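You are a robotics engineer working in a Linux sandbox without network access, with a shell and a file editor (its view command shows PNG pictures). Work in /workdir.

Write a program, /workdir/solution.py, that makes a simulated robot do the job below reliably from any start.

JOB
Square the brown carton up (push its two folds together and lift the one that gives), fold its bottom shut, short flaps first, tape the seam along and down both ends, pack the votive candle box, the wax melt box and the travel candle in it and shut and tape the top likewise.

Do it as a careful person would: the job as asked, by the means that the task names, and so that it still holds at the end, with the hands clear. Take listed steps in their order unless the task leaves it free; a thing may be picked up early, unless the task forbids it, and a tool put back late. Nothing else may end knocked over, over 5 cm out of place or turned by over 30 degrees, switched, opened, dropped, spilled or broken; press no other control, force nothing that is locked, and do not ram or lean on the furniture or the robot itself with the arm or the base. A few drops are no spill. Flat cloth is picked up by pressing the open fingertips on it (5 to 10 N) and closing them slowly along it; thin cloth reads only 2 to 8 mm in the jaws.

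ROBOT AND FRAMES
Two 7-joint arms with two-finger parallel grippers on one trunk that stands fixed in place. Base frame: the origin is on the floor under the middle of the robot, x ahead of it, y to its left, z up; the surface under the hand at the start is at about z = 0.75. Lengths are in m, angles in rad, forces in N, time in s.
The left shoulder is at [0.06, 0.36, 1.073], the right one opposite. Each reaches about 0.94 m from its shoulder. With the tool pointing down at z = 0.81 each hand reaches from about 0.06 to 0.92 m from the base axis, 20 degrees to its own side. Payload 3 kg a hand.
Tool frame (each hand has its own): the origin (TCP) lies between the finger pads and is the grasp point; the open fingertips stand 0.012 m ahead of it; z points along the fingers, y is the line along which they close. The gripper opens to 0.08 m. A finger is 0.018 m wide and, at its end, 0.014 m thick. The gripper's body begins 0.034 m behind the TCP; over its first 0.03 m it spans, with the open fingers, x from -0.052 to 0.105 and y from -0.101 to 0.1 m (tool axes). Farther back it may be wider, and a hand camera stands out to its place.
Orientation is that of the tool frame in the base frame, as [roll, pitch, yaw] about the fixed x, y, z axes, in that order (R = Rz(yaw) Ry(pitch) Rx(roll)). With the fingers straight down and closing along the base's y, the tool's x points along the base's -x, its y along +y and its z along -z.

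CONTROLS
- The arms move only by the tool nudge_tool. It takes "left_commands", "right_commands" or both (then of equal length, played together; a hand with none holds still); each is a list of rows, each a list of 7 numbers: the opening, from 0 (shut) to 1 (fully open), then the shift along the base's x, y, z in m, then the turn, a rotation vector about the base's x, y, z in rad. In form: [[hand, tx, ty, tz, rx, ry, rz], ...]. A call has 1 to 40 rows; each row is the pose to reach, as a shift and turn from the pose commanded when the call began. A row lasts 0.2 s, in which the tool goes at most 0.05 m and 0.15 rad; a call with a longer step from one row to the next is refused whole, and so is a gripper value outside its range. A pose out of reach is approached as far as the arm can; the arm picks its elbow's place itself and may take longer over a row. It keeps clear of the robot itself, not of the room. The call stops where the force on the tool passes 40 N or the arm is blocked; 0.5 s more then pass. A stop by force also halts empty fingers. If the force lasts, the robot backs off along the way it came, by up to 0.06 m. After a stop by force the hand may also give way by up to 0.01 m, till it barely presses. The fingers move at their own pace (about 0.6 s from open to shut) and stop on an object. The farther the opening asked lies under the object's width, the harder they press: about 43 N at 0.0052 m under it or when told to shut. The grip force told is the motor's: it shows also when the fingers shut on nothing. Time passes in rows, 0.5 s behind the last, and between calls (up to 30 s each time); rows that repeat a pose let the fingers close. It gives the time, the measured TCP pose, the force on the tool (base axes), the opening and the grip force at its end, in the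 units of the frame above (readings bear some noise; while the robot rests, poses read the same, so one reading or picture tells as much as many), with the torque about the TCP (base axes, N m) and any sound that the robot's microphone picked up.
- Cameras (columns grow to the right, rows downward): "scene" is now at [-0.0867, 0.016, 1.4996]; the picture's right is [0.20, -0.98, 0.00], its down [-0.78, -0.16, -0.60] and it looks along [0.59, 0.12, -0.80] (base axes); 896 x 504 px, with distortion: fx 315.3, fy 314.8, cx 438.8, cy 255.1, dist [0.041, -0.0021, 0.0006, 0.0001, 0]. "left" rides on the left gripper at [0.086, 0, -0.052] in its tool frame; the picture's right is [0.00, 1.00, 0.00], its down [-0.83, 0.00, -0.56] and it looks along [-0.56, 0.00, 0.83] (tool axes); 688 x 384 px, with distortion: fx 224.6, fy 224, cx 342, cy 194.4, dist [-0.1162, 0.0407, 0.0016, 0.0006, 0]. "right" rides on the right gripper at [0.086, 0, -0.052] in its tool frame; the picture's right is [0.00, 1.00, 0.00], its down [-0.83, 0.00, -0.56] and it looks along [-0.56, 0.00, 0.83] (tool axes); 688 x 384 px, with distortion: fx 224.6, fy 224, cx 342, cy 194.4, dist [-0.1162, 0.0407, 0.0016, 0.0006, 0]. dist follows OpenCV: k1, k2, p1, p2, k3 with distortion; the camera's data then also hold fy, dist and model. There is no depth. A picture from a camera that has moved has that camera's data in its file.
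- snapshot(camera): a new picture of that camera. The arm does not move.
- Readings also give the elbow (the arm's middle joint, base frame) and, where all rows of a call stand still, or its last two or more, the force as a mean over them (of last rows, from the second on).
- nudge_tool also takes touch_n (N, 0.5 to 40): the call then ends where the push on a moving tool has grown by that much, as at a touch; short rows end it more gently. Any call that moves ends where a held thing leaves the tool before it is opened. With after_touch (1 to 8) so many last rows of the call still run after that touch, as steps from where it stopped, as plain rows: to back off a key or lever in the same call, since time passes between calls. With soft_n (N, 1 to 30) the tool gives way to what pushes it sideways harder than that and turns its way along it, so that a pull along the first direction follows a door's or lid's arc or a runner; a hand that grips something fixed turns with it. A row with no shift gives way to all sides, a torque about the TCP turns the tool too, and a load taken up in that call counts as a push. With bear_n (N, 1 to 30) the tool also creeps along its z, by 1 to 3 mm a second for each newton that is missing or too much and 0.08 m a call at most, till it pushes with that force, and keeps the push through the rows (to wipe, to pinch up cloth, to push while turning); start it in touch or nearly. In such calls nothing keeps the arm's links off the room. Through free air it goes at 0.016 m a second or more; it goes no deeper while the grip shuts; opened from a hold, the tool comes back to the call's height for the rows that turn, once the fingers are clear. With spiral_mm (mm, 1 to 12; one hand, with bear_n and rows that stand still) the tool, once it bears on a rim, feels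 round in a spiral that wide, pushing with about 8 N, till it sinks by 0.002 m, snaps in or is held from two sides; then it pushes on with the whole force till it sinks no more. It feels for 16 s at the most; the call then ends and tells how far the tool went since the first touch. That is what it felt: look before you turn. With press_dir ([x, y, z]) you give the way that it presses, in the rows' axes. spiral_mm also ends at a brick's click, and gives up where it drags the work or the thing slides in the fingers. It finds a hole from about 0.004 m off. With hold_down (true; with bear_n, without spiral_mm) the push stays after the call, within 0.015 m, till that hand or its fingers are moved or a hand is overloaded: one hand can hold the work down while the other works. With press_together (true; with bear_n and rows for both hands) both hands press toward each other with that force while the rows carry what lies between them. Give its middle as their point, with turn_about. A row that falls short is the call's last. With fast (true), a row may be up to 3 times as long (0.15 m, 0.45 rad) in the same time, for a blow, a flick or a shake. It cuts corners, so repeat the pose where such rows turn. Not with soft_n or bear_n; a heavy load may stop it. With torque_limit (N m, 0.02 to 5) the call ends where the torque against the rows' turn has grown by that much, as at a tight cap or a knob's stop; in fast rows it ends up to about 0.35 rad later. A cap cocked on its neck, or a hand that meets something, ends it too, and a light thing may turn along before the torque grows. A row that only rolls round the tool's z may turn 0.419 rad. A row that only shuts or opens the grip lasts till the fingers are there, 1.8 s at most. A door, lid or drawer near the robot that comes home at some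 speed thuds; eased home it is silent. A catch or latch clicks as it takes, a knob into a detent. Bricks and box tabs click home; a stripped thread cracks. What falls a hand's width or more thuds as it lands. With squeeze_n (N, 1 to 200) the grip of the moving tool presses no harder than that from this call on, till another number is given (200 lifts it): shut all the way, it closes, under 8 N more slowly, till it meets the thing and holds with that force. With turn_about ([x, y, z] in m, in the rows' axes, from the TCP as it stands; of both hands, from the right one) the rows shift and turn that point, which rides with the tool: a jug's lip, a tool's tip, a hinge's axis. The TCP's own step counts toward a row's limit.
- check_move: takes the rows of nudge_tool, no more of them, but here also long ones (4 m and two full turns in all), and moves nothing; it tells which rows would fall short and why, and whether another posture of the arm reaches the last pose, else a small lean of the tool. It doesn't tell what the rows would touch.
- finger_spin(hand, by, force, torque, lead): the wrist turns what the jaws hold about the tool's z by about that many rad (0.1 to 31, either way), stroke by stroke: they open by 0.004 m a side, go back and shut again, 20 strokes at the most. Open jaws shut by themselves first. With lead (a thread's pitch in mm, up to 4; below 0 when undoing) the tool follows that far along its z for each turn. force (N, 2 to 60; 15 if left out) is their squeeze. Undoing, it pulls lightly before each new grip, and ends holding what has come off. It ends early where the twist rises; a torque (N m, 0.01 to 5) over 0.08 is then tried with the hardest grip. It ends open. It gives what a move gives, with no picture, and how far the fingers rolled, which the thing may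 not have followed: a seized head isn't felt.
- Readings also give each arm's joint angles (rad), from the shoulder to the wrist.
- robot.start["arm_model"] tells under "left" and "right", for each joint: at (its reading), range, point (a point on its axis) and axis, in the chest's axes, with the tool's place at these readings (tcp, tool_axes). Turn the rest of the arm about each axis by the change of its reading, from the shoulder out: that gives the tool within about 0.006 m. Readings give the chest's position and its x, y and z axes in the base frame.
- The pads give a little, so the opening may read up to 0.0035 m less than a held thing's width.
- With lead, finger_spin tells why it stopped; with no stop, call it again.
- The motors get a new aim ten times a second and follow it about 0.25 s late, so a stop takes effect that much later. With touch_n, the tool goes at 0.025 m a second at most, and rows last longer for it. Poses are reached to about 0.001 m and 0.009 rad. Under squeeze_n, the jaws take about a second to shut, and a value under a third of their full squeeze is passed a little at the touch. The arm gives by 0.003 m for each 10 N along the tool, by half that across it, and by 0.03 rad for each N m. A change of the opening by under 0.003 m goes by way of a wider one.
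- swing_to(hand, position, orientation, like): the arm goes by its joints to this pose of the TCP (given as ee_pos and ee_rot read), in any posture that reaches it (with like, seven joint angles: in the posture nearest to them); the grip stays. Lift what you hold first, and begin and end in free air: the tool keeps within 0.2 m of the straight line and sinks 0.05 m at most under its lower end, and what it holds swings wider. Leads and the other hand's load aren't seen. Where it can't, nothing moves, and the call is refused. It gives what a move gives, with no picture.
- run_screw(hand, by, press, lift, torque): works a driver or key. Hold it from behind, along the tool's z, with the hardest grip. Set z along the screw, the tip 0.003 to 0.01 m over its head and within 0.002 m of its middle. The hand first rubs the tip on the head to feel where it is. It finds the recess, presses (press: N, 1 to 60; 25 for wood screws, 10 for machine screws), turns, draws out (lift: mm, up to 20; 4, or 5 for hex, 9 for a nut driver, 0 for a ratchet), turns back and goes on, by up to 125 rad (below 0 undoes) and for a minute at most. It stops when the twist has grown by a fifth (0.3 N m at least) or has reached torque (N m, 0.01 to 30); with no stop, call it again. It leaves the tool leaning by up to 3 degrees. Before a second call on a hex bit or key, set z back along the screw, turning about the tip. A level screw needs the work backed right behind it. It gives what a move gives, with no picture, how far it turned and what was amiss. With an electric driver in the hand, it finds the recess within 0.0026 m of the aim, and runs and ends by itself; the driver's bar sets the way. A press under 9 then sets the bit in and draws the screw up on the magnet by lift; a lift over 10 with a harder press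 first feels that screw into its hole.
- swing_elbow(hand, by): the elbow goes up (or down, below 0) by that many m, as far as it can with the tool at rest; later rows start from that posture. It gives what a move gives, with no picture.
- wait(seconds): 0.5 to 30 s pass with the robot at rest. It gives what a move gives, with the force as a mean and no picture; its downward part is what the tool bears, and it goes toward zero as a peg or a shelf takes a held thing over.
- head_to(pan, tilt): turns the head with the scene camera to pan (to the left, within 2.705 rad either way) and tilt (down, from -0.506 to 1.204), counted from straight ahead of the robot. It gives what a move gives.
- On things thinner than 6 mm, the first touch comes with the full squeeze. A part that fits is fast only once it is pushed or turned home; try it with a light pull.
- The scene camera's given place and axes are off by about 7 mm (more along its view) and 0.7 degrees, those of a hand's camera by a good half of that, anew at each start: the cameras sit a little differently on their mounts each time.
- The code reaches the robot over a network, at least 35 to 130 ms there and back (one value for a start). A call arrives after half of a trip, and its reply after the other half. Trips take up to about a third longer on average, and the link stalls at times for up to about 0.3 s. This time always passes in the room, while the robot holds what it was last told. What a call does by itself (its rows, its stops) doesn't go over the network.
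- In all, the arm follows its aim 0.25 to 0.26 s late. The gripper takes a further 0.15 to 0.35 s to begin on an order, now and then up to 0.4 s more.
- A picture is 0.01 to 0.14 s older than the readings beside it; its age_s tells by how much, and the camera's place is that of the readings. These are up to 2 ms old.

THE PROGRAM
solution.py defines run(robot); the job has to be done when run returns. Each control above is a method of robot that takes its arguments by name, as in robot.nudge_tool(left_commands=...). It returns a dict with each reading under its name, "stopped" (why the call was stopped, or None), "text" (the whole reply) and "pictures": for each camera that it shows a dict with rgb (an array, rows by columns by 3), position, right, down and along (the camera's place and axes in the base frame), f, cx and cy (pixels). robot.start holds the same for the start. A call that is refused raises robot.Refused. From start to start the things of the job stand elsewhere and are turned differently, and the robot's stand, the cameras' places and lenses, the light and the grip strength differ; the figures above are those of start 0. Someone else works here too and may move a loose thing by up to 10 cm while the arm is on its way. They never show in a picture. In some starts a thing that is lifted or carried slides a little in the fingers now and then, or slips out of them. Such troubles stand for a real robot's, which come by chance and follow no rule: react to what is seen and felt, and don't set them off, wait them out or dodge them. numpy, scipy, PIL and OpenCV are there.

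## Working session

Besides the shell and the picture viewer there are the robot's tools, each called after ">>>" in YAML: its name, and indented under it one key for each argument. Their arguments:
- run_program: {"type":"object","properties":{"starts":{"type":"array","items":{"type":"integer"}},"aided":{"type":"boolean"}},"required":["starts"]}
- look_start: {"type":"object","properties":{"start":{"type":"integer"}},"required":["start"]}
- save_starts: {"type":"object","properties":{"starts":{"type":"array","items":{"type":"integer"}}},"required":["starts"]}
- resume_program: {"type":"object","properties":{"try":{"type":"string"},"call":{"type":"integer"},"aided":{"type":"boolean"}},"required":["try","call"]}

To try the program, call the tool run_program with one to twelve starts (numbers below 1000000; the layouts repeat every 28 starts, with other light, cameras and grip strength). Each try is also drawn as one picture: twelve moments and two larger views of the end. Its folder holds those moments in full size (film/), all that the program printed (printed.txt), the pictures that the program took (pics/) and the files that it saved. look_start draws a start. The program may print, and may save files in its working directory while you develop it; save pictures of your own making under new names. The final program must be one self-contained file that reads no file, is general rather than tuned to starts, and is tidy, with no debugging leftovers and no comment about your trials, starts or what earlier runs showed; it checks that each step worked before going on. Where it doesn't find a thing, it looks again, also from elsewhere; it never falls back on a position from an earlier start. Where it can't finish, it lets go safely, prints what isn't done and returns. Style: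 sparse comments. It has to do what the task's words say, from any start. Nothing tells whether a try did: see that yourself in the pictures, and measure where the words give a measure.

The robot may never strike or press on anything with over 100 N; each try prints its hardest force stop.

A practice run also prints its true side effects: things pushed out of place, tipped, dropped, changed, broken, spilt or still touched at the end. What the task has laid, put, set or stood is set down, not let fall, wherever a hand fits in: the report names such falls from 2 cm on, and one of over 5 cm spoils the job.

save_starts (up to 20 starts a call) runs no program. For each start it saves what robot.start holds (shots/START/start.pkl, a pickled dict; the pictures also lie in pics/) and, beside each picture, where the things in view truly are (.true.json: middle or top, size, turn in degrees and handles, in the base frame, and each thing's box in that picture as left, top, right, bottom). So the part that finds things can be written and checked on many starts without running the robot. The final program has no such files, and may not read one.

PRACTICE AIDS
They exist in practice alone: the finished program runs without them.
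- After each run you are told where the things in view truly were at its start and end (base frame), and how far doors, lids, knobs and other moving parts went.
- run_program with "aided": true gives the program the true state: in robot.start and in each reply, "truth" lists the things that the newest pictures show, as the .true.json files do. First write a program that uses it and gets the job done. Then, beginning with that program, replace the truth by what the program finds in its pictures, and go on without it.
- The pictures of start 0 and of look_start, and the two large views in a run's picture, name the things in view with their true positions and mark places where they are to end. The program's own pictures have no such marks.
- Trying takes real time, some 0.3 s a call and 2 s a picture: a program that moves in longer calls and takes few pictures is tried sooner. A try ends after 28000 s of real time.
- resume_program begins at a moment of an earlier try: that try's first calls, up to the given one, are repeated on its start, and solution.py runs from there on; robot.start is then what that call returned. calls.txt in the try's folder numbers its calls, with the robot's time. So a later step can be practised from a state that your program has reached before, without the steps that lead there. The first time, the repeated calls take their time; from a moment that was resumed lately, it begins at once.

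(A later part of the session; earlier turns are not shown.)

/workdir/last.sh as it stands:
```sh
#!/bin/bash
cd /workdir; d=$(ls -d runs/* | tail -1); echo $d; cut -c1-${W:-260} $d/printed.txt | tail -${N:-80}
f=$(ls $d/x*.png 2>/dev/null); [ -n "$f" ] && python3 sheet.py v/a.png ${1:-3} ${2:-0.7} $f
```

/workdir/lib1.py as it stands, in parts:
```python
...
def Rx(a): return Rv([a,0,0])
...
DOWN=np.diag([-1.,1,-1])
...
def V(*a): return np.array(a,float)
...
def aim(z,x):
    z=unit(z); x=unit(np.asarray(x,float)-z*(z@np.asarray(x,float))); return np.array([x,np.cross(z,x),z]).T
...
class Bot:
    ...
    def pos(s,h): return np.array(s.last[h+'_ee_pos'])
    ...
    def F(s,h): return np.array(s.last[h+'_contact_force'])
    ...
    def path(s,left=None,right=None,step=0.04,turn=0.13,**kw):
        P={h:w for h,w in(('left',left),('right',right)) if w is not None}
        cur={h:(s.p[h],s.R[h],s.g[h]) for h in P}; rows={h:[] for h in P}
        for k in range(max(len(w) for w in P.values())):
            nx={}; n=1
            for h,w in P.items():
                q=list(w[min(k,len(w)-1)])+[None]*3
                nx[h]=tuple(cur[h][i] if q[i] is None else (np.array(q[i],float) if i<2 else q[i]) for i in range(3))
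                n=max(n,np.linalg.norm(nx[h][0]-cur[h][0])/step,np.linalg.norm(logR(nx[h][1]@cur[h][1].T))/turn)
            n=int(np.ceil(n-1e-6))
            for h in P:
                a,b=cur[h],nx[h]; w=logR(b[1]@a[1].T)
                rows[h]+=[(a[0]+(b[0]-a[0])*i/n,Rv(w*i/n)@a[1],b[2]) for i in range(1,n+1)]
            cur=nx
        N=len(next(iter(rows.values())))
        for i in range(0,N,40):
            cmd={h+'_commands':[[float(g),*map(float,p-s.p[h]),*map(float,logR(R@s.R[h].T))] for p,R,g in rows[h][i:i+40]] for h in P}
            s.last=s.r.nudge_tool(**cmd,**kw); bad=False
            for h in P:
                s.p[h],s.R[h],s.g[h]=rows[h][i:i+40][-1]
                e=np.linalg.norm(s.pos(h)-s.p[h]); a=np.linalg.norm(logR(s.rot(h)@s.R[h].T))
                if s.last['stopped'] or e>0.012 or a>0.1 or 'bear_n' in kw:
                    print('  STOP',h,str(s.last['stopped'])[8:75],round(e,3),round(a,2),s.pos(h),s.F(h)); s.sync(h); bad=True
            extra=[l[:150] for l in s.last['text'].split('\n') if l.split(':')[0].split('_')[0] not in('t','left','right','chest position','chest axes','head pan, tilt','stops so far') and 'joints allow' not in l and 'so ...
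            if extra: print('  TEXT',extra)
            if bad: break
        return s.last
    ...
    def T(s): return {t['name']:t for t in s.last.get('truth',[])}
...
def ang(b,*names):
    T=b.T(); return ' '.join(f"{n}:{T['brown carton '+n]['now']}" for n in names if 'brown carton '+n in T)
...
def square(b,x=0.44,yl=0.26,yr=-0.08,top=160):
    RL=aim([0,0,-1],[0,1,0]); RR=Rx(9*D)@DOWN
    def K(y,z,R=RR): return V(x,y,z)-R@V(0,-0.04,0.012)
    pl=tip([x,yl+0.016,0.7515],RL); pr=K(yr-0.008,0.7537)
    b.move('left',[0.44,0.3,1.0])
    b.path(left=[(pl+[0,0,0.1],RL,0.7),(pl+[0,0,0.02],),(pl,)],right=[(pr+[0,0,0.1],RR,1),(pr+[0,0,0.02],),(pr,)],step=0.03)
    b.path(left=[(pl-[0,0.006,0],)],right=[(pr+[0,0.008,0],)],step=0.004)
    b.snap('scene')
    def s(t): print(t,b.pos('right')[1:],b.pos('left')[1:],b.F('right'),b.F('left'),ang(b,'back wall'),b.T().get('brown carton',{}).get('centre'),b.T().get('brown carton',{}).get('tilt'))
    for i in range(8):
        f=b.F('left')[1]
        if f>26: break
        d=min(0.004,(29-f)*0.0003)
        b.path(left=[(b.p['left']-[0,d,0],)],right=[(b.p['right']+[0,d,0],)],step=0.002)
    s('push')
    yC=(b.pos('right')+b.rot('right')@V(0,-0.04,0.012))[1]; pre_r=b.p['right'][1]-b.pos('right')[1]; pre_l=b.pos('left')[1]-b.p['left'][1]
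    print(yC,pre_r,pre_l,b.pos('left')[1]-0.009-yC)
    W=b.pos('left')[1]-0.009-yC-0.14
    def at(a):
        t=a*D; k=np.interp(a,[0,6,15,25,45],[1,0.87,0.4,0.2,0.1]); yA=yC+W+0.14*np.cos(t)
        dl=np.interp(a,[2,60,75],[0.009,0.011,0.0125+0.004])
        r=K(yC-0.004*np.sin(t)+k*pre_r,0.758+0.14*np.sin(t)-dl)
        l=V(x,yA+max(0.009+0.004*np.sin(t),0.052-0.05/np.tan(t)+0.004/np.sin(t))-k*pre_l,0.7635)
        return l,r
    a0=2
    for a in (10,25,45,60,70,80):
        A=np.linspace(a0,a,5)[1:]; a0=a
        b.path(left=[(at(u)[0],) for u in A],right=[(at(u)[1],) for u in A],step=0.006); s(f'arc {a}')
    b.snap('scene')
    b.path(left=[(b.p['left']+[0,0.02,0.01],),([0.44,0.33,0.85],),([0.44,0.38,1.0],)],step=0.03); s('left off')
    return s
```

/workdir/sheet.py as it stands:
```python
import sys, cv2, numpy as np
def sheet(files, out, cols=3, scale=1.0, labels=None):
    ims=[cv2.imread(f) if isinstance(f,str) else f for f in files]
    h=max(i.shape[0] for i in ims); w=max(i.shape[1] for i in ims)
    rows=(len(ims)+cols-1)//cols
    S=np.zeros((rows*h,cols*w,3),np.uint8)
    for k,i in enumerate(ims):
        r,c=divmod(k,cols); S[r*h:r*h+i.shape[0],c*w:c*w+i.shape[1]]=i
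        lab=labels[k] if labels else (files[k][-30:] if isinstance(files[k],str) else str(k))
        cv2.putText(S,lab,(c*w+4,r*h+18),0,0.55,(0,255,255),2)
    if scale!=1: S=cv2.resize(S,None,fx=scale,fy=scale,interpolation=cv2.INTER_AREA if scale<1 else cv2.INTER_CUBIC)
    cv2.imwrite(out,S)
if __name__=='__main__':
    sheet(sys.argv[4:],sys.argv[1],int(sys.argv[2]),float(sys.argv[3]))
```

>>> run_program:
  starts: [37]
  aided: true

```text
start 37: the program ran to its end; ended at 55 s after 34 calls; force stops 1, the hardest at 42 N; side effects: none; picture: runs/020_start37/film.png
truly, at the start (base frame, m): brown carton middle [0.44, 0.16, 0.752], turned -90.0 degrees; votive candle box middle [0.43, 0.395, 0.77], turned 58.0 degrees; brown carton inside top [0.398, 0.16, 0.823], turned -90.0 degrees; wax melt box middle [0.338, 0.453, 0.764], turned 93.0 degrees; travel candle middle [0.626, 0.402, 0.77], turned 110.0 degrees; brown carton back wall middle [0.44, 0.02, 0.761], turned to 178.0 degrees (shut 90.0, open 0.0); brown carton back top flap middle [0.524, 0.02, 0.761], turned to 0.0 degrees (shut 90.0, open 0.0); brown carton front top flap middle [0.524, 0.16, 0.752], turned to 0.0 degrees (shut 90.0, open 0.0); brown carton left wall middle [0.44, 0.19, 0.758], turned to 2.0 degrees (shut 90.0, open 0.0); brown carton left top flap middle [0.52, 0.19, 0.758], turned to 0.0 degrees (shut 90.0, open 0.0); brown carton back bottom flap middle [0.356, 0.02, 0.761], turned to 0.0 degrees (shut 90.0, open 0.0); brown carton front bottom flap middle [0.356, 0.16, 0.752], turned to 0.0 degrees (shut 90.0, open 0.0); brown carton left bottom flap middle [0.36, 0.19, 0.758], turned to 0.0 degrees (shut 90.0, open 0.0); carton leaflet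 middle [0.769, 0.09, 0.883], turned -90.0 degrees; red tape gun middle [0.459, -0.213, 0.779], turned 5.0 degrees
truly, at the end (base frame, m): brown carton middle [0.442, 0.081, 0.752], turned -89.0 degrees; votive candle box middle [0.43, 0.395, 0.77], turned 58.0 degrees; brown carton inside top [0.399, 0.08, 0.823], turned -89.0 degrees; wax melt box middle [0.338, 0.453, 0.764], turned 93.0 degrees; travel candle middle [0.626, 0.402, 0.77], turned 110.0 degrees; brown carton back wall middle [0.444, -0.059, 0.761], turned to 178.0 degrees (shut 90.0, open 0.0); brown carton back bottom flap middle [0.36, -0.06, 0.76], turned to 0.2 degrees (shut 90.0, open 0.0); brown carton back top flap middle [0.528, -0.057, 0.76], turned to 0.2 degrees (shut 90.0, open 0.0); brown carton left wall middle [0.441, 0.111, 0.758], turned to 2.0 degrees (shut 90.0, open 0.0); brown carton front bottom flap middle [0.358, 0.08, 0.752], turned to 0.0 degrees (shut 90.0, open 0.0); brown carton front top flap middle [0.525, 0.083, 0.752], turned to 0.0 degrees (shut 90.0, open 0.0); brown carton left bottom flap middle [0.361, 0.11, 0.758], turned to 0.1 degrees (shut 90.0, open 0.0); brown carton left top flap middle [0.521, 0.113, 0.758], turned to 0.1 degrees (shut 90.0, open 0.0); red tape gun middle [0.458, -0.221, 0.779], turned 2.0 degrees; carton leaflet middle [0.769, 0.09, 0.883], turned -90.0 degrees
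truly, parts that move: brown carton back wall turns from 90 (shut) to 0 (open) degrees: 178 at the start, 178 to 178 on the way, 178 at the end; brown carton back top flap turns from 90 (shut) to 0 (open) degrees: 0 at the start, 0 to 0.2 on the way, 0.2 at the end; brown carton front top flap turns from 90 (shut) to 0 (open) degrees: 0 at the start, 0 to 0 on the way, 0 at the end; brown carton left wall turns from 90 (shut) to 0 (open) degrees: 2 at the start, 2 to 2 on the way, 2 at the end; brown carton left top flap turns from 90 (shut) to 0 (open) degrees: 0 at the start, 0 to 0.1 on the way, 0.1 at the end; brown carton back bottom flap turns from 90 (shut) to 0 (open) degrees: 0 at the start, 0 to 0.2 on the way, 0.2 at the end; brown carton front bottom flap turns from 90 (shut) to 0 (open) degrees: 0 at the start, 0 to 0 on the way, 0 at the end; brown carton left bottom flap turns from 90 (shut) to 0 (open) degrees: 0 at the start, 0 to 0.1 on the way, 0.1 at the end
STOP left in row 3 (left hand): the force on the tool passed its limit at 42  0.022 0.0 [0.4394 0.2376 0.7623] [-0.6  0.7  0.6]
  STOP right in row 3 (left hand): the force on the tool passed its limit at 42  0.023 0.04 [ 0.442  -0.0563  0.867 ] [-0.4  0.  -0.6]
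arc 60 [-0.0563  0.867 ] [0.2376 0.7623] [-0.4  0.  -0.6] [-0.6  0.7  0.6] back wall:178.0 [0.44, 0.128, 0.752] 0
arc 70 [-0.0452  0.8934] [0.205  0.7634] [0.3 1.  0.9] [-0.6 -0.1 -0.5] back wall:178.0 [0.441, 0.096, 0.752] 0
arc 80 [-0.045   0.8985] [0.1901 0.7635] [ 0.2 -0.6 -0.5] [-0.9  1.1  0.5] back wall:178.0 [0.442, 0.081, 0.752] 0
left off [-0.0452  0.8981] [0.3808 1.0015] [0.3 0.2 0.9] [ 0.2 -0.5  0.3] back wall:178.0 [0.442, 0.081, 0.752] 0
top 90 [0.0943 1.0336] [0.3806 1.0011] [0.4 0.5 1. ] [-0.3 -1.3 -0.6] back wall:178.0 [0.442, 0.081, 0.752] 0
top 95 [0.1063 1.0331] [0.3806 1.0011] [-0.5  0.1 -0.7] [0.4 0.1 1.1] back wall:178.0 [0.442, 0.081, 0.752] 0
top 100 [0.1189 1.0309] [0.3806 1.0011] [-0.6 -0.1  0. ] [ 1.4  0.  -0.3] back wall:178.0 [0.442, 0.081, 0.752] 0
top 110 [0.142  1.0249] [0.3806 1.0011] [0.1 0.4 0.1] [-0.1 -1.   0.6] back wall:178.0 [0.442, 0.081, 0.752] 0
top 120 [0.1648 1.0146] [0.3807 1.001 ] [0.4 0.3 0.8] [0.1 0.  0.2] back wall:178.0 [0.442, 0.081, 0.752] 0
top 135 [0.1931 0.993 ] [0.3806 1.0011] [0.4 0.4 0.2] [-0.3  0.4 -0.1] back wall:178.0 [0.442, 0.081, 0.752] 0
top 150 [0.216  0.9644] [0.3806 1.0011] [0.  0.1 1.1] [-0.1 -0.4 -0.5] back wall:178.0 [0.442, 0.081, 0.752] 0
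top 135 [0.1934 0.9921] [0.3806 1.001 ] [ 0.7 -0.2 -0.5] [0.  0.  0.3] back wall:178.0 [0.442, 0.081, 0.752] 0
top 120 [0.1642 1.0144] [0.3806 1.0011] [ 1.3  0.  -0.2] [0.1 0.  0.2] back wall:178.0 [0.442, 0.081, 0.752] 0
top 110 [0.1427 1.0253] [0.3807 1.001 ] [-0.3 -0.3 -0.6] [ 0.4 -0.5  0.5] back wall:178.0 [0.442, 0.081, 0.752] 0
top 100 [0.1181 1.031 ] [0.381  1.0008] [-0.6 -0.1 -0.1] [-0.1  0.6  0.5] back wall:178.0 [0.442, 0.081, 0.752] 0
top 90 [0.0946 1.0334] [0.3809 1.0008] [ 0.1  0.  -0.6] [-0.6 -0.2 -0.8] back wall:178.0 [0.442, 0.081, 0.752] 0
top 80 [0.0706 1.0311] [0.381  1.0007] [-0.6 -0.7  0.1] [ 0.4  0.2 -0.6] back wall:178.0 [0.442, 0.081, 0.752] 0
top 70 [0.0459 1.0249] [0.381  1.0008] [0.5 0.7 0.4] [-0.6 -0.4  0.4] back wall:178.0 [0.442, 0.081, 0.752] 0
top 60 [0.0237 1.0147] [0.381  1.0008] [-0.6  0.   0.8] [-0.4  0.1  0. ] back wall:178.0 [0.442, 0.081, 0.752] 0
free [0.0043 1.045 ] [0.3809 1.0008] [0.  0.2 0.5] [-0.2 -0.1 -0.6] back wall:178.0 [0.442, 0.081, 0.752] 0
```

```bash
cd /workdir; N=30 ./last.sh 3 0.7
```

```text
runs/020_start37
push [-0.0418  0.7709] [0.2679 0.7629] [  1.1 -25.    1.9] [-2.  28.8  3.7] back wall:178.0 [0.44, 0.159, 0.752] 0
-0.07982615427838949 0.011210320043322744 0.009680000000000022 0.3387261542783895
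arc 10 [-0.043   0.7898] [0.266 0.763] [  0.  -19.2   0.6] [-0.2 18.5 -1.7] back wall:178.0 [0.439, 0.158, 0.757] 3
arc 25 [-0.047   0.8249] [0.2586 0.7627] [  1.  -12.9   2.3] [-0.3 12.9 -1.9] back wall:178.0 [0.44, 0.151, 0.768] 9
  STOP left  0.012 0.02 [0.4392 0.2407 0.7625] [-0.7 34.1  1.4]
arc 45 [-0.0551  0.8659] [0.2407 0.7625] [  1.7 -30.1   7.9] [-0.7 34.1  1.4] back wall:178.0 [0.44, 0.135, 0.78] 16
  STOP left in row 3 (left hand): the force on the tool passed its limit at 42  0.022 0.0 [0.4394 0.2376 0.7623] [-0.6  0.7  0.6]
  STOP right in row 3 (left hand): the force on the tool passed its limit at 42  0.023 0.04 [ 0.442  -0.0563  0.867 ] [-0.4  0.  -0.6]
arc 60 [-0.0563  0.867 ] [0.2376 0.7623] [-0.4  0.  -0.6] [-0.6  0.7  0.6] back wall:178.0 [0.44, 0.128, 0.752] 0
arc 70 [-0.0452  0.8934] [0.205  0.7634] [0.3 1.  0.9] [-0.6 -0.1 -0.5] back wall:178.0 [0.441, 0.096, 0.752] 0
arc 80 [-0.045   0.8985] [0.1901 0.7635] [ 0.2 -0.6 -0.5] [-0.9  1.1  0.5] back wall:178.0 [0.442, 0.081, 0.752] 0
left off [-0.0452  0.8981] [0.3808 1.0015] [0.3 0.2 0.9] [ 0.2 -0.5  0.3] back wall:178.0 [0.442, 0.081, 0.752] 0
top 90 [0.0943 1.0336] [0.3806 1.0011] [0.4 0.5 1. ] [-0.3 -1.3 -0.6] back wall:178.0 [0.442, 0.081, 0.752] 0
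top 95 [0.1063 1.0331] [0.3806 1.0011] [-0.5  0.1 -0.7] [0.4 0.1 1.1] back wall:178.0 [0.442, 0.081, 0.752] 0
top 100 [0.1189 1.0309] [0.3806 1.0011] [-0.6 -0.1  0. ] [ 1.4  0.  -0.3] back wall:178.0 [0.442, 0.081, 0.752] 0
top 110 [0.142  1.0249] [0.3806 1.0011] [0.1 0.4 0.1] [-0.1 -1.   0.6] back wall:178.0 [0.442, 0.081, 0.752] 0
top 120 [0.1648 1.0146] [0.3807 1.001 ] [0.4 0.3 0.8] [0.1 0.  0.2] back wall:178.0 [0.442, 0.081, 0.752] 0
top 135 [0.1931 0.993 ] [0.3806 1.0011] [0.4 0.4 0.2] [-0.3  0.4 -0.1] back wall:178.0 [0.442, 0.081, 0.752] 0
top 150 [0.216  0.9644] [0.3806 1.0011] [0.  0.1 1.1] [-0.1 -0.4 -0.5] back wall:178.0 [0.442, 0.081, 0.752] 0
top 135 [0.1934 0.9921] [0.3806 1.001 ] [ 0.7 -0.2 -0.5] [0.  0.  0.3] back wall:178.0 [0.442, 0.081, 0.752] 0
top 120 [0.1642 1.0144] [0.3806 1.0011] [ 1.3  0.  -0.2] [0.1 0.  0.2] back wall:178.0 [0.442, 0.081, 0.752] 0
top 110 [0.1427 1.0253] [0.3807 1.001 ] [-0.3 -0.3 -0.6] [ 0.4 -0.5  0.5] back wall:178.0 [0.442, 0.081, 0.752] 0
top 100 [0.1181 1.031 ] [0.381  1.0008] [-0.6 -0.1 -0.1] [-0.1  0.6  0.5] back wall:178.0 [0.442, 0.081, 0.752] 0
top 90 [0.0946 1.0334] [0.3809 1.0008] [ 0.1  0.  -0.6] [-0.6 -0.2 -0.8] back wall:178.0 [0.442, 0.081, 0.752] 0
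top 80 [0.0706 1.0311] [0.381  1.0007] [-0.6 -0.7  0.1] [ 0.4  0.2 -0.6] back wall:178.0 [0.442, 0.081, 0.752] 0
top 70 [0.0459 1.0249] [0.381  1.0008] [0.5 0.7 0.4] [-0.6 -0.4  0.4] back wall:178.0 [0.442, 0.081, 0.752] 0
top 60 [0.0237 1.0147] [0.381  1.0008] [-0.6  0.   0.8] [-0.4  0.1  0. ] back wall:178.0 [0.442, 0.081, 0.752] 0
free [0.0043 1.045 ] [0.3809 1.0008] [0.  0.2 0.5] [-0.2 -0.1 -0.6] back wall:178.0 [0.442, 0.081, 0.752] 0
```

```bash
cd /workdir; python3 - <<'E'
s=open('lib1.py').read()
s=s.replace("RL=aim([0,0,-1],[0,1,0]); RR=Rx(9*D)@DOWN","RL=Rx(-5*D)@aim([0,0,-1],[0,1,0]); RR=Rx(6*D)@DOWN")
s=s.replace("pr=K(yr-0.008,0.7537)","pr=K(yr-0.008,0.7555)")
s=s.replace("if f>26: break","if f>30: break").replace("(29-f)*0.0003","(32-f)*0.0003")
s=s.replace("k=np.interp(a,[0,6,15,25,45],[1,0.87,0.4,0.2,0.1])","k=np.interp(a,[0,6,15,25,45],[1,0.95,0.5,0.25,0.1])")
s=s.replace("dl=np.interp(a,[2,60,75],[0.009,0.011,0.0125+0.004])","dl=np.interp(a,[2,60,75],[0.0074,0.0074,0.0084+0.004])")
s=s.replace("0.052-0.05/np.tan(t)+0.004/np.sin(t))-k*pre_l","0.047-0.054/np.tan(t)+0.004/np.sin(t))-k*pre_l")
s=s.replace("for a in (10,25,45,60,70,80):","for a in (5,10,25,45,60,70,80):")
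s=s.replace("step=0.006); s(f'arc {a}')","step=0.006); s(f'arc {a}')\n        if a==25 and b.T()['brown carton back wall']['now']>170: raise SystemExit")
open('lib1.py','w').write(s)
E
sed -n '/^def run/,$p' solution.py > run.tmp; cat lib1.py run.tmp > solution.py
```

```text
(no output)
```

>>> run_program:
  starts: [37]
  aided: true

```text
start 37: the program ran to its end; ended at 56 s after 36 calls; force stops 1, the hardest at 40 N; side effects: none; picture: runs/021_start37/film.png
truly, at the start (base frame, m): brown carton middle [0.44, 0.16, 0.752], turned -90.0 degrees; votive candle box middle [0.43, 0.395, 0.77], turned 58.0 degrees; brown carton inside top [0.398, 0.16, 0.823], turned -90.0 degrees; wax melt box middle [0.338, 0.453, 0.764], turned 93.0 degrees; travel candle middle [0.626, 0.402, 0.77], turned 110.0 degrees; brown carton back wall middle [0.44, 0.02, 0.761], turned to 178.0 degrees (shut 90.0, open 0.0); brown carton back top flap middle [0.524, 0.02, 0.761], turned to 0.0 degrees (shut 90.0, open 0.0); brown carton front top flap middle [0.524, 0.16, 0.752], turned to 0.0 degrees (shut 90.0, open 0.0); brown carton left wall middle [0.44, 0.19, 0.758], turned to 2.0 degrees (shut 90.0, open 0.0); brown carton left top flap middle [0.52, 0.19, 0.758], turned to 0.0 degrees (shut 90.0, open 0.0); brown carton back bottom flap middle [0.356, 0.02, 0.761], turned to 0.0 degrees (shut 90.0, open 0.0); brown carton front bottom flap middle [0.356, 0.16, 0.752], turned to 0.0 degrees (shut 90.0, open 0.0); brown carton left bottom flap middle [0.36, 0.19, 0.758], turned to 0.0 degrees (shut 90.0, open 0.0); carton leaflet middle [0.769, 0.09, 0.883], turned -90.0 degrees; red tape gun middle [0.459, -0.213, 0.779], turned 5.0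 degrees
truly, at the end (base frame, m): brown carton middle [0.44, 0.12, 0.752], turned -90.0 degrees; votive candle box middle [0.43, 0.395, 0.77], turned 58.0 degrees; brown carton inside top [0.397, 0.12, 0.823], turned -90.0 degrees; wax melt box middle [0.338, 0.453, 0.764], turned 93.0 degrees; travel candle middle [0.626, 0.402, 0.77], turned 110.0 degrees; brown carton back wall middle [0.44, -0.01, 0.807], turned to 158.4 degrees (shut 90.0, open 0.0); brown carton back bottom flap middle [0.356, -0.011, 0.807], turned to 0.0 degrees (shut 90.0, open 0.0); brown carton back top flap middle [0.524, -0.01, 0.807], turned to 0.0 degrees (shut 90.0, open 0.0); brown carton right bottom flap middle [0.36, -0.046, 0.778], turned to -0.0 degrees (shut 90.0, open 0.0); brown carton left wall middle [0.439, 0.155, 0.781], turned to 21.6 degrees (shut 90.0, open 0.0); brown carton left bottom flap middle [0.36, 0.155, 0.781], turned to 0.0 degrees (shut 90.0, open 0.0); brown carton left top flap middle [0.519, 0.156, 0.781], turned to 0.0 degrees (shut 90.0, open 0.0); brown carton front bottom flap middle [0.356, 0.119, 0.752], turned to 0.0 degrees (shut 90.0, open 0.0); brown carton front top flap middle [0.523, 0.12, 0.752], turned to 0.1 degrees (shut 90.0, open 0.0); red tape gun middle [0.459, -0.213, 0.779], turned 5.0 degrees; carton leaflet middle [0.769, 0.09, 0.883], turned -90.0 degrees
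truly, parts that move: brown carton back wall turns from 90 (shut) to 0 (open) degrees: 178 at the start, 113.5 to 178 on the way, 158.4 at the end; brown carton back top flap turns from 90 (shut) to 0 (open) degrees: 0 at the start, 0 to 0 on the way, 0 at the end; brown carton front top flap turns from 90 (shut) to 0 (open) degrees: 0 at the start, 0 to 0.1 on the way, 0.1 at the end; brown carton left wall turns from 90 (shut) to 0 (open) degrees: 2 at the start, 2 to 66.5 on the way, 21.6 at the end; brown carton left top flap turns from 90 (shut) to 0 (open) degrees: 0 at the start, 0 to 0 on the way, 0 at the end; brown carton back bottom flap turns from 90 (shut) to 0 (open) degrees: 0 at the start, 0 to 0 on the way, 0 at the end; brown carton front bottom flap turns from 90 (shut) to 0 (open) degrees: 0 at the start, 0 to 0.1 on the way, 0 at the end; brown carton left bottom flap turns from 90 (shut) to 0 (open) degrees: 0 at the start, 0 to 0 on the way, 0 at the end
 0.001 0.01 [ 0.4409 -0.0424  0.8264] [ 0.2 -1.8 -0.6]
arc 25 [-0.0424  0.8264] [0.257  0.7631] [ 0.2 -1.8 -0.6] [1.4 2.1 1.2] back wall:157.8 [0.44, 0.147, 0.753] 1
arc 45 [-0.0425  0.8659] [0.2333 0.763 ] [ 1.3 -3.5  1.8] [-0.7  4.3 -0.7] back wall:139.3 [0.439, 0.122, 0.754] 1
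arc 60 [-0.0421  0.8882] [0.2134 0.7627] [ 0.6 -1.6  0.6] [-1.6  5.6  7.1] back wall:128.4 [0.439, 0.102, 0.755] 2
arc 70 [-0.0444  0.8947] [0.2034 0.7644] [-0.2 -8.   0.5] [-0.7 10.1  1.9] back wall:123.6 [0.44, 0.089, 0.755] 2
arc 80 [-0.0456  0.8995] [0.1913 0.7677] [  0.5 -11.    1.8] [-1.5 15.7  8.8] back wall:113.6 [0.44, 0.069, 0.753] 1
left off [-0.0413  0.8999] [0.3805 1.0004] [-0.2 -0.2 -0.4] [-0.2 -0.4  0.1] back wall:158.4 [0.44, 0.12, 0.752] 0
top 90 [0.0879 0.9879] [0.3802 1.0003] [ 0.6 -0.7  0.7] [0.1 0.4 0.5] back wall:158.4 [0.44, 0.12, 0.752] 0
top 95 [0.0999 0.9882] [0.3802 1.0003] [ 0.2 -0.4 -1. ] [ 0.2 -0.5 -0.4] back wall:158.4 [0.44, 0.12, 0.752] 0
top 100 [0.1125 0.9858] [0.3802 1.0004] [-0.2  0.1 -0.4] [0.8 0.1 0.6] back wall:158.4 [0.44, 0.12, 0.752] 0
top 110 [0.1354 0.9793] [0.3802 1.0004] [-0.5  0.6  0.5] [ 0.2 -0.3  0.3] back wall:158.4 [0.44, 0.12, 0.752] 0
top 120 [0.1576 0.9696] [0.3803 1.0003] [0.3 0.4 0. ] [1.1 0.  0.5] back wall:158.4 [0.44, 0.12, 0.752] 0
top 135 [0.1877 0.9478] [0.3802 1.0003] [-0.2  0.2  0. ] [ 0.1  0.7 -0.2] back wall:158.4 [0.44, 0.12, 0.752] 0
top 150 [0.2089 0.9184] [0.3802 1.0003] [-0.7  0.4 -0.6] [0.3 1.4 0.1] back wall:158.4 [0.44, 0.12, 0.752] 0
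top 135 [0.1867 0.9473] [0.3803 1.0003] [-0.3  0.   0.4] [ 0.3 -0.3 -0.4] back wall:158.4 [0.44, 0.12, 0.752] 0
top 120 [0.1583 0.97  ] [0.3803 1.0003] [-0.2  0.1  0.2] [ 0.1  0.2 -0.7] back wall:158.4 [0.44, 0.12, 0.752] 0
top 110 [0.1358 0.9797] [0.3802 1.0003] [ 0.   0.6 -1. ] [-0.8  0.6  0.1] back wall:158.4 [0.44, 0.12, 0.752] 0
top 100 [0.1118 0.9864] [0.3803 1.0003] [-0.1  0.2 -0.2] [0.5 0.5 0.5] back wall:158.4 [0.44, 0.12, 0.752] 0
top 90 [0.0879 0.9884] [0.3803 1.0003] [ 0.6 -0.6  0.9] [-0.3 -0.2 -0.4] back wall:158.4 [0.44, 0.12, 0.752] 0
top 80 [0.0643 0.9861] [0.3803 1.0003] [-1.4  0.5  0.9] [-0.9  0.1 -0.9] back wall:158.4 [0.44, 0.12, 0.752] 0
top 70 [0.0406 0.9795] [0.3802 1.0003] [-0.3 -0.4 -0.3] [0.8 0.7 0. ] back wall:158.4 [0.44, 0.12, 0.752] 0
top 60 [0.0179 0.9699] [0.3802 1.0003] [0.8 0.2 0.3] [ 0.  -0.5 -0.6] back wall:158.4 [0.44, 0.12, 0.752] 0
free [-0.0013  1.    ] [0.3802 1.0003] [0.  0.1 0.5] [-0.3  0.6 -0.7] back wall:158.4 [0.44, 0.12, 0.752] 0
```

```bash
cd /workdir; head -11 $(ls -d runs/* | tail -1)/printed.txt | cut -c1-200;  N=0 ./last.sh 4 0.55
```

```text
  STOP right  0.012 0.02 [ 0.4413 -0.0404  0.7709] [ -0.6 -30.    3.9]
  STOP left  0.012 0.02 [0.44   0.2693 0.7628] [-2.  31.3  3.7]
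push [-0.0404  0.7709] [0.2693 0.7628] [  0.9 -33.    3.8] [-2.  31.3  3.7] back wall:178.0 [0.44, 0.16, 0.752] 0
-0.07925602807300804 0.0006299999999999986 0.0 0.339556028073008
arc 5 [-0.0413  0.7768] [0.2682 0.7627] [  1.  -30.7   0.6] [-1.9 31.1  1.3] back wall:176.2 [0.439, 0.159, 0.752] 0
arc 10 [-0.0405  0.7902] [0.2673 0.7628] [  1.4 -30.1   3.3] [-0.7 31.9  0.1] back wall:170.1 [0.439, 0.158, 0.752] 0
  STOP left in row 8 (left hand): the force on the tool passed its limit at 40  0.001 0.0 [0.4398 0.257  0.7631] [1.4 2.1 1.2]
  STOP right in row 8 (left hand): the force on the tool passed its limit at 40  0.001 0.01 [ 0.4409 -0.0424  0.8264] [ 0.2 -1.8 -0.6]
arc 25 [-0.0424  0.8264] [0.257  0.7631] [ 0.2 -1.8 -0.6] [1.4 2.1 1.2] back wall:157.8 [0.44, 0.147, 0.753] 1
arc 45 [-0.0425  0.8659] [0.2333 0.763 ] [ 1.3 -3.5  1.8] [-0.7  4.3 -0.7] back wall:139.3 [0.439, 0.122, 0.754] 1
arc 60 [-0.0421  0.8882] [0.2134 0.7627] [ 0.6 -1.6  0.6] [-1.6  5.6  7.1] back wall:128.4 [0.439, 0.102, 0.755] 2
runs/021_start37
```

```bash
cd /workdir; python3 - <<'E'
s=open('lib1.py').read()
s=s.replace("e>0.012 or a>0.1","e>0.025 or a>0.15")
s=s.replace("if f>30: break","if f>27: break").replace("(32-f)*0.0003","(30-f)*0.0003")
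s=s.replace("def s(t): print(t,b.pos('right')[1:],b.pos('left')[1:],b.F('right'),b.F('left'),ang(b,'back wall'),b.T().get('brown carton',{}).get('centre'),b.T().get('brown carton',{}).get('tilt'))",
"def s(t): print(t,b.F('right')[1:],b.F('left')[1:],round(180-b.T()['brown carton back wall']['now'],1),b.T().get('brown carton',{}).get('centre',[0,0])[1:])")
open('lib1.py','w').write(s)
E
cat lib1.py run.tmp > solution.py
```

```text
(no output)
```

>>> run_program:
  starts: [37]
  aided: true

```text
start 37: the program ran to its end; ended at 15 s after 10 calls; force stops 0; side effects: pa carton is still touched; pa carton right is still touched; pa carton left is still touched; picture: runs/022_start37/film.png
truly, at the start (base frame, m): brown carton middle [0.44, 0.16, 0.752], turned -90.0 degrees; votive candle box middle [0.43, 0.395, 0.77], turned 58.0 degrees; brown carton inside top [0.398, 0.16, 0.823], turned -90.0 degrees; wax melt box middle [0.338, 0.453, 0.764], turned 93.0 degrees; travel candle middle [0.626, 0.402, 0.77], turned 110.0 degrees; brown carton back wall middle [0.44, 0.02, 0.761], turned to 178.0 degrees (shut 90.0, open 0.0); brown carton back top flap middle [0.524, 0.02, 0.761], turned to 0.0 degrees (shut 90.0, open 0.0); brown carton front top flap middle [0.524, 0.16, 0.752], turned to 0.0 degrees (shut 90.0, open 0.0); brown carton left wall middle [0.44, 0.19, 0.758], turned to 2.0 degrees (shut 90.0, open 0.0); brown carton left top flap middle [0.52, 0.19, 0.758], turned to 0.0 degrees (shut 90.0, open 0.0); brown carton back bottom flap middle [0.356, 0.02, 0.761], turned to 0.0 degrees (shut 90.0, open 0.0); brown carton front bottom flap middle [0.356, 0.16, 0.752], turned to 0.0 degrees (shut 90.0, open 0.0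); brown carton left bottom flap middle [0.36, 0.19, 0.758], turned to 0.0 degrees (shut 90.0, open 0.0); carton leaflet middle [0.769, 0.09, 0.883], turned -90.0 degrees; red tape gun middle [0.459, -0.213, 0.779], turned 5.0 degrees
truly, at the end (base frame, m): brown carton middle [0.44, 0.152, 0.768], turned -90.0 degrees; votive candle box middle [0.43, 0.395, 0.77], turned 58.0 degrees; brown carton inside top [0.397, 0.163, 0.839], turned -90.0 degrees; wax melt box middle [0.338, 0.453, 0.764], turned 93.0 degrees; travel candle middle [0.626, 0.402, 0.77], turned 110.0 degrees; brown carton back wall middle [0.44, 0.015, 0.799], turned to 178.0 degrees (shut 90.0, open 0.0); brown carton left wall middle [0.439, 0.183, 0.769], turned to 2.0 degrees (shut 90.0, open 0.0); brown carton back top flap middle [0.524, 0.016, 0.799], turned to 0.0 degrees (shut 90.0, open 0.0); brown carton back bottom flap middle [0.356, 0.015, 0.799], turned to 0.0 degrees (shut 90.0, open 0.0); brown carton left top flap middle [0.519, 0.183, 0.769], turned to 0.0 degrees (shut 90.0, open 0.0); brown carton left bottom flap middle [0.359, 0.183, 0.769], turned to 0.0 degrees (shut 90.0, open 0.0); brown carton front top flap middle [0.523, 0.153, 0.768], turned to 0.0 degrees (shut 90.0, open 0.0); brown carton front bottom flap middle [0.356, 0.152, 0.768], turned to 0.0 degrees (shut 90.0, open 0.0); red tape gun middle [0.459, -0.213, 0.779], turned 5.0 degrees; carton leaflet middle [0.769, 0.09, 0.883], turned -90.0 degrees; advent candle middle [0.45, -0.465, 0.808], turned 90.0 degrees
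truly, parts that move: brown carton back wall turns from 90 (shut) to 0 (open) degrees: 178 at the start, 178 to 178 on the way, 178 at the end; brown carton back top flap turns from 90 (shut) to 0 (open) degrees: 0 at the start, 0 to 0 on the way, 0 at the end; brown carton front top flap turns from 90 (shut) to 0 (open) degrees: 0 at the start, 0 to 0 on the way, 0 at the end; brown carton left wall turns from 90 (shut) to 0 (open) degrees: 2 at the start, 2 to 2 on the way, 2 at the end; brown carton left top flap turns from 90 (shut) to 0 (open) degrees: 0 at the start, 0 to 0 on the way, 0 at the end; brown carton back bottom flap turns from 90 (shut) to 0 (open) degrees: 0 at the start, 0 to 0 on the way, 0 at the end; brown carton front bottom flap turns from 90 (shut) to 0 (open) degrees: 0 at the start, 0 to 0 on the way, 0 at the end; brown carton left bottom flap turns from 90 (shut) to 0 (open) degrees: 0 at the start, 0 to 0 on the way, 0 at the end
push [-26.7   4.8] [27.8  1.9] 2.0 [0.16, 0.752]
-0.07915713486112907 0.0106965342555191 0.010224131087028021 0.33955713486112904
arc 5 [-23.9   0.2] [24.7  2.2] 2.0 [0.159, 0.753]
arc 10 [-19.3   0.4] [19.6  3.4] 2.0 [0.159, 0.757]
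arc 25 [-14.3   2.6] [14.2 -1.7] 2.0 [0.152, 0.768]
```

```bash
cd /workdir; python3 - <<'E'
s=open('lib1.py').read()
s=s.replace("RR=Rx(6*D)@DOWN","RR=Rx(5*D)@DOWN").replace("pr=K(yr-0.008,0.7555)","pr=K(yr-0.008,0.7595)")
a=s.index("    for i in range(8):\n        f=b.F('left')[1]"); e=s.index("    s('push')")
s=s[:a]+"""    for i in range(14):
        b.path(left=[(b.p['left']-[0,0.0012,0],)],right=[(b.p['right']+[0,0.0012,0.004*(i in(2,3))],)],step=0.002); s('p')
        if b.T()['brown carton back wall']['now']<176.5 or b.F('left')[1]>33: break
"""+s[e:]
s=s.replace("[0.0074,0.0074,0.0084+0.004]","[0.004,0.006,0.007+0.004]").replace("for a in (5,10,25,45,60,70,80):","for a in (10,25,45,60,70,80,85):").replace("a0=2\n","a0=5\n")
open('lib1.py','w').write(s)
E
cat lib1.py run.tmp > solution.py
```

```text
(no output)
```

>>> run_program:
  starts: [37]
  aided: true

```text
start 37: the program ran to its end; ended at 16 s after 11 calls; force stops 1, the hardest at 40 N; side effects: pa carton is still touched; pa carton back is still touched; pa carton left is still touched; picture: runs/023_start37/film.png
truly, at the start (base frame, m): brown carton middle [0.44, 0.16, 0.752], turned -90.0 degrees; votive candle box middle [0.43, 0.395, 0.77], turned 58.0 degrees; brown carton inside top [0.398, 0.16, 0.823], turned -90.0 degrees; wax melt box middle [0.338, 0.453, 0.764], turned 93.0 degrees; travel candle middle [0.626, 0.402, 0.77], turned 110.0 degrees; brown carton back wall middle [0.44, 0.02, 0.761], turned to 178.0 degrees (shut 90.0, open 0.0); brown carton back top flap middle [0.524, 0.02, 0.761], turned to 0.0 degrees (shut 90.0, open 0.0); brown carton front top flap middle [0.524, 0.16, 0.752], turned to 0.0 degrees (shut 90.0, open 0.0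); brown carton left wall middle [0.44, 0.19, 0.758], turned to 2.0 degrees (shut 90.0, open 0.0); brown carton left top flap middle [0.52, 0.19, 0.758], turned to 0.0 degrees (shut 90.0, open 0.0); brown carton back bottom flap middle [0.356, 0.02, 0.761], turned to 0.0 degrees (shut 90.0, open 0.0); brown carton front bottom flap middle [0.356, 0.16, 0.752], turned to 0.0 degrees (shut 90.0, open 0.0); brown carton left bottom flap middle [0.36, 0.19, 0.758], turned to 0.0 degrees (shut 90.0, open 0.0); carton leaflet middle [0.769, 0.09, 0.883], turned -90.0 degrees; red tape gun middle [0.459, -0.213, 0.779], turned 5.0 degrees
truly, at the end (base frame, m): brown carton middle [0.439, 0.152, 0.763], turned -90.0 degrees; votive candle box middle [0.43, 0.395, 0.77], turned 58.0 degrees; brown carton inside top [0.397, 0.16, 0.835], turned -90.0 degrees; wax melt box middle [0.338, 0.453, 0.764], turned 93.0 degrees; travel candle middle [0.626, 0.402, 0.77], turned 110.0 degrees; brown carton back wall middle [0.44, 0.017, 0.803], turned to 172.1 degrees (shut 90.0, open 0.0); brown carton left wall middle [0.439, 0.184, 0.773], turned to 8.0 degrees (shut 90.0, open 0.0); brown carton right bottom flap middle [0.36, -0.015, 0.793], turned to -0.0 degrees (shut 90.0, open 0.0); brown carton back top flap middle [0.523, 0.017, 0.803], turned to 0.0 degrees (shut 90.0, open 0.0); brown carton back bottom flap middle [0.356, 0.017, 0.803], turned to 0.0 degrees (shut 90.0, open 0.0); brown carton left top flap middle [0.519, 0.185, 0.773], turned to 0.0 degrees (shut 90.0, open 0.0); brown carton left bottom flap middle [0.359, 0.184, 0.773], turned to 0.0 degrees (shut 90.0, open 0.0); brown carton front top flap middle [0.523, 0.152, 0.763], turned to 0.0 degrees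 (shut 90.0, open 0.0); brown carton front bottom flap middle [0.355, 0.152, 0.763], turned to 0.0 degrees (shut 90.0, open 0.0); red tape gun middle [0.459, -0.213, 0.779], turned 5.0 degrees; carton leaflet middle [0.769, 0.09, 0.883], turned -90.0 degrees
truly, parts that move: brown carton back wall turns from 90 (shut) to 0 (open) degrees: 178 at the start, 172.1 to 178 on the way, 172.1 at the end; brown carton back top flap turns from 90 (shut) to 0 (open) degrees: 0 at the start, 0 to 0 on the way, 0 at the end; brown carton front top flap turns from 90 (shut) to 0 (open) degrees: 0 at the start, 0 to 0 on the way, 0 at the end; brown carton left wall turns from 90 (shut) to 0 (open) degrees: 2 at the start, 2 to 8 on the way, 8 at the end; brown carton left top flap turns from 90 (shut) to 0 (open) degrees: 0 at the start, 0 to 0 on the way, 0 at the end; brown carton back bottom flap turns from 90 (shut) to 0 (open) degrees: 0 at the start, 0 to 0 on the way, 0 at the end; brown carton front bottom flap turns from 90 (shut) to 0 (open) degrees: 0 at the start, 0 to 0 on the way, 0 at the end; brown carton left bottom flap turns from 90 (shut) to 0 (open) degrees: 0 at the start, 0 to 0 on the way, 0 at the end
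  STOP left in row 17 (left hand): the force on the tool passed its limit at 40 0.001 0.0 [0.4409 0.2766 0.7633] [0.5 0.  0.5]
  STOP right in row 17 (left hand): the force on the tool passed its limit at 40 0.001 0.0 [ 0.4398 -0.0495  0.7743] [-0.1  0.8 -0.5]
p [-2.6  0.8] [1.6 0.6] 2.0 [0.16, 0.752]
p [-4.3  0.4] [5.3 0.7] 2.0 [0.161, 0.752]
p [-6.9  0.4] [7.5 0.8] 2.0 [0.161, 0.753]
p [-10.2  -0.1] [9.2 0.6] 2.7 [0.161, 0.754]
p [-13.9   0.5] [13.2  0.9] 5.3 [0.16, 0.752]
push [-13.9   0.5] [13.2  0.9] 5.3 [0.16, 0.752]
-0.07836450835756553 0.004201919010697927 0.004754131087027935 0.3391645083575655
arc 10 [-9.7  0.1] [10.3  1.1] 7.9 [0.159, 0.753]
arc 25 [-8.1  0.7] [9.8 0.9] 7.9 [0.152, 0.763]
```

```bash
cd /workdir; python3 - <<'E'
s=open('lib1.py').read()
a=s.index("    for i in range(14):"); e=s.index("    s('push')")
s=s[:a]+"""    for i in range(8):
        f=b.F('left')[1]
        if f>18: break
        d=min(0.004,(21-f)*0.0003)
        b.path(left=[(b.p['left']-[0,d,0],)],right=[(b.p['right']+[0,d,0],)],step=0.002)
"""+s[e:]
s=s.replace("[1,0.95,0.5,0.25,0.1]","[1,1,1,0.7,0.3]").replace("a0=5\n","a0=2\n")
s=s.replace("(pl+[0,0,0.02],),(pl,)],right=[(pr+[0,0,0.1],RR,1),(pr+[0,0,0.02],),(pr,)]","(pl+[0,0,0.02],),(pl+[0,0,0.008],),(pl+[0,0,0.003],),(pl,)],right=[(pr+[0,0,0.1],RR,1),(pr+[0,0,0.02],),(pr+[0,0,0.008],),(pr,)]")
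open('lib1.py','w').write(s)
E
cat lib1.py run.tmp > solution.py
```

```text
(no output)
```

>>> run_program:
  starts: [37]
  aided: true

```text
start 37: the program ran to its end; ended at 54 s after 34 calls; force stops 2, the hardest at 40 N; side effects: none; picture: runs/024_start37/film.png
truly, at the start (base frame, m): brown carton middle [0.44, 0.16, 0.752], turned -90.0 degrees; votive candle box middle [0.43, 0.395, 0.77], turned 58.0 degrees; brown carton inside top [0.398, 0.16, 0.823], turned -90.0 degrees; wax melt box middle [0.338, 0.453, 0.764], turned 93.0 degrees; travel candle middle [0.626, 0.402, 0.77], turned 110.0 degrees; brown carton back wall middle [0.44, 0.02, 0.761], turned to 178.0 degrees (shut 90.0, open 0.0); brown carton back top flap middle [0.524, 0.02, 0.761], turned to 0.0 degrees (shut 90.0, open 0.0); brown carton front top flap middle [0.524, 0.16, 0.752], turned to 0.0 degrees (shut 90.0, open 0.0); brown carton left wall middle [0.44, 0.19, 0.758], turned to 2.0 degrees (shut 90.0, open 0.0); brown carton left top flap middle [0.52, 0.19, 0.758], turned to 0.0 degrees (shut 90.0, open 0.0); brown carton back bottom flap middle [0.356, 0.02, 0.761], turned to 0.0 degrees (shut 90.0, open 0.0); brown carton front bottom flap middle [0.356, 0.16, 0.752], turned to 0.0 degrees (shut 90.0, open 0.0); brown carton left bottom flap middle [0.36, 0.19, 0.758], turned to 0.0 degrees (shut 90.0, open 0.0); carton leaflet middle [0.769, 0.09, 0.883], turned -90.0 degrees; red tape gun middle [0.459, -0.213, 0.779], turned 5.0 degrees
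truly, at the end (base frame, m): brown carton middle [0.44, 0.101, 0.752], turned -90.0 degrees; votive candle box middle [0.43, 0.395, 0.77], turned 58.0 degrees; brown carton inside top [0.398, 0.101, 0.823], turned -90.0 degrees; wax melt box middle [0.338, 0.453, 0.764], turned 93.0 degrees; travel candle middle [0.626, 0.402, 0.77], turned 110.0 degrees; brown carton back wall middle [0.441, -0.024, 0.817], turned to 153.9 degrees (shut 90.0, open 0.0); brown carton back bottom flap middle [0.357, -0.025, 0.817], turned to 0.0 degrees (shut 90.0, open 0.0); brown carton back top flap middle [0.525, -0.024, 0.817], turned to 0.0 degrees (shut 90.0, open 0.0); brown carton right bottom flap middle [0.362, -0.063, 0.783], turned to -0.0 degrees (shut 90.0, open 0.0); brown carton left wall middle [0.44, 0.139, 0.786], turned to 26.1 degrees (shut 90.0, open 0.0); brown carton left bottom flap middle [0.36, 0.139, 0.786], turned to 0.0 degrees (shut 90.0, open 0.0); brown carton left top flap middle [0.52, 0.14, 0.786], turned to 0.0 degrees (shut 90.0, open 0.0); brown carton front bottom flap middle [0.357, 0.101, 0.752], turned to 0.1 degrees (shut 90.0, open 0.0); brown carton front top flap middle [0.524, 0.102, 0.752], turned to 0.1 degrees (shut 90.0, open 0.0); red tape gun middle [0.459, -0.213, 0.779], turned 5.0 degrees; carton leaflet middle [0.769, 0.09, 0.883], turned -90.0 degrees
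truly, parts that move: brown carton back wall turns from 90 (shut) to 0 (open) degrees: 178 at the start, 106.6 to 178 on the way, 153.9 at the end; brown carton back top flap turns from 90 (shut) to 0 (open) degrees: 0 at the start, 0 to 0 on the way, 0 at the end; brown carton front top flap turns from 90 (shut) to 0 (open) degrees: 0 at the start, 0 to 0.1 on the way, 0.1 at the end; brown carton left wall turns from 90 (shut) to 0 (open) degrees: 2 at the start, 2 to 73.5 on the way, 26.1 at the end; brown carton left top flap turns from 90 (shut) to 0 (open) degrees: 0 at the start, 0 to 0 on the way, 0 at the end; brown carton back bottom flap turns from 90 (shut) to 0 (open) degrees: 0 at the start, 0 to 0 on the way, 0 at the end; brown carton front bottom flap turns from 90 (shut) to 0 (open) degrees: 0 at the start, 0 to 0.1 on the way, 0.1 at the end; brown carton left bottom flap turns from 90 (shut) to 0 (open) degrees: 0 at the start, 0 to 0 on the way, 0 at the end
push [-19.3   1.4] [19.2  1.2] 2.0 [0.16, 0.752]
-0.07908306049415852 0.0076319190106979365 0.007384131087028067 0.33968306049415853
arc 10 [-17.2   1.3] [18.1  0.7] 9.2 [0.159, 0.752]
arc 25 [-10.5   2.2] [11.7  2.1] 24.8 [0.147, 0.752]
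arc 45 [-3.8  1.3] [ 4.3 -0.7] 44.1 [0.119, 0.752]
  STOP left in row 3 (left hand): the force on the tool passed its limit at 40  0.02 0.0 [0.4396 0.2284 0.7631] [ 0.5  2.3 -0.1]
  STOP right in row 3 (left hand): the force on the tool passed its limit at 40  0.019 0.01 [ 0.4398 -0.0423  0.8701] [ 0.3 -2.2  1.4]
arc 60 [-2.2  1.4] [ 2.3 -0.1] 44.7 [0.117, 0.752]
  STOP left in row 4 (left hand): the force on the tool passed its limit at 40  0.022 0.0 [0.439  0.2197 0.7631] [ 0.4  2.9 -1.3]
  STOP right in row 4 (left hand): the force on the tool passed its limit at 40  0.017 0.0 [ 0.4396 -0.0424  0.8784] [-0.2 -2.8  0.1]
arc 70 [-2.8  0.1] [ 2.9 -1.3] 49.4 [0.108, 0.753]
arc 80 [-11.7   1.2] [15.2  9.5] 69.4 [0.064, 0.752]
arc 85 [-13.5   3.6] [19.3  8.8] 73.4 [0.055, 0.752]
left off [0.4 0.9] [ 0.2 -0.3] 26.1 [0.101, 0.752]
top 90 [-0.1  0.3] [-0.3  0. ] 26.1 [0.101, 0.752]
top 95 [ 0.3 -0.4] [0.2 0. ] 26.1 [0.101, 0.752]
top 100 [0.  0.5] [0.5 0. ] 26.1 [0.101, 0.752]
top 110 [-0.1  0.5] [0.6 0.5] 26.1 [0.101, 0.752]
top 120 [0.4 0.4] [-0.4  0.6] 26.1 [0.101, 0.752]
top 135 [0.1 0.2] [0.8 0.1] 26.1 [0.101, 0.752]
top 150 [-0.2  0.3] [0.  1.1] 26.1 [0.101, 0.752]
top 135 [ 0.4 -0.5] [ 0.  -0.1] 26.1 [0.101, 0.752]
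top 120 [-0.1 -0.8] [-0.5  0.2] 26.1 [0.101, 0.752]
top 110 [-0.3 -0.4] [-0.2  0.3] 26.1 [0.101, 0.752]
top 100 [ 0.4 -0.3] [-0.6  0. ] 26.1 [0.101, 0.752]
top 90 [-0.9  0.1] [ 0.1 -0.4] 26.1 [0.101, 0.752]
top 80 [-0.2  0.2] [ 0.5 -0.3] 26.1 [0.101, 0.752]
top 70 [ 0.9 -0.8] [-0.4 -0.3] 26.1 [0.101, 0.752]
top 60 [-0.1 -1.4] [-0.7  0.2] 26.1 [0.101, 0.752]
free [0.  0.7] [-0.6  0.4] 26.1 [0.101, 0.752]
```

```bash
cd /workdir; python3 - <<'E'
s=open('lib1.py').read()
a=s.index("    def at(a):"); e=s.index("    a0=2")
s=s[:a]+"""    def at(a):
        t=a*D; k=np.interp(a,[0,15,25,45],[1,1,0.7,0.3]); yA=yC+W+0.14*np.cos(min(t,45*D))-0.04*min(a,45)/45
        dl=np.interp(a,[2,60,78],[0.004,0.006,0.007+0.004])
        r=K(yA-W-0.14*np.cos(t)-0.004*np.sin(t)+k*pre_r,0.758+0.14*np.sin(t)-dl)
        l=V(x,yA+max(0.009+0.004*np.sin(t),0.043-0.054/np.tan(t)+0.004/np.sin(t))-k*pre_l,0.7635+0.003*min(1,a/20))
        return l,r
"""+s[e:]
open('lib1.py','w').write(s)
E
cat lib1.py run.tmp > solution.py
```

```text
(no output)
```

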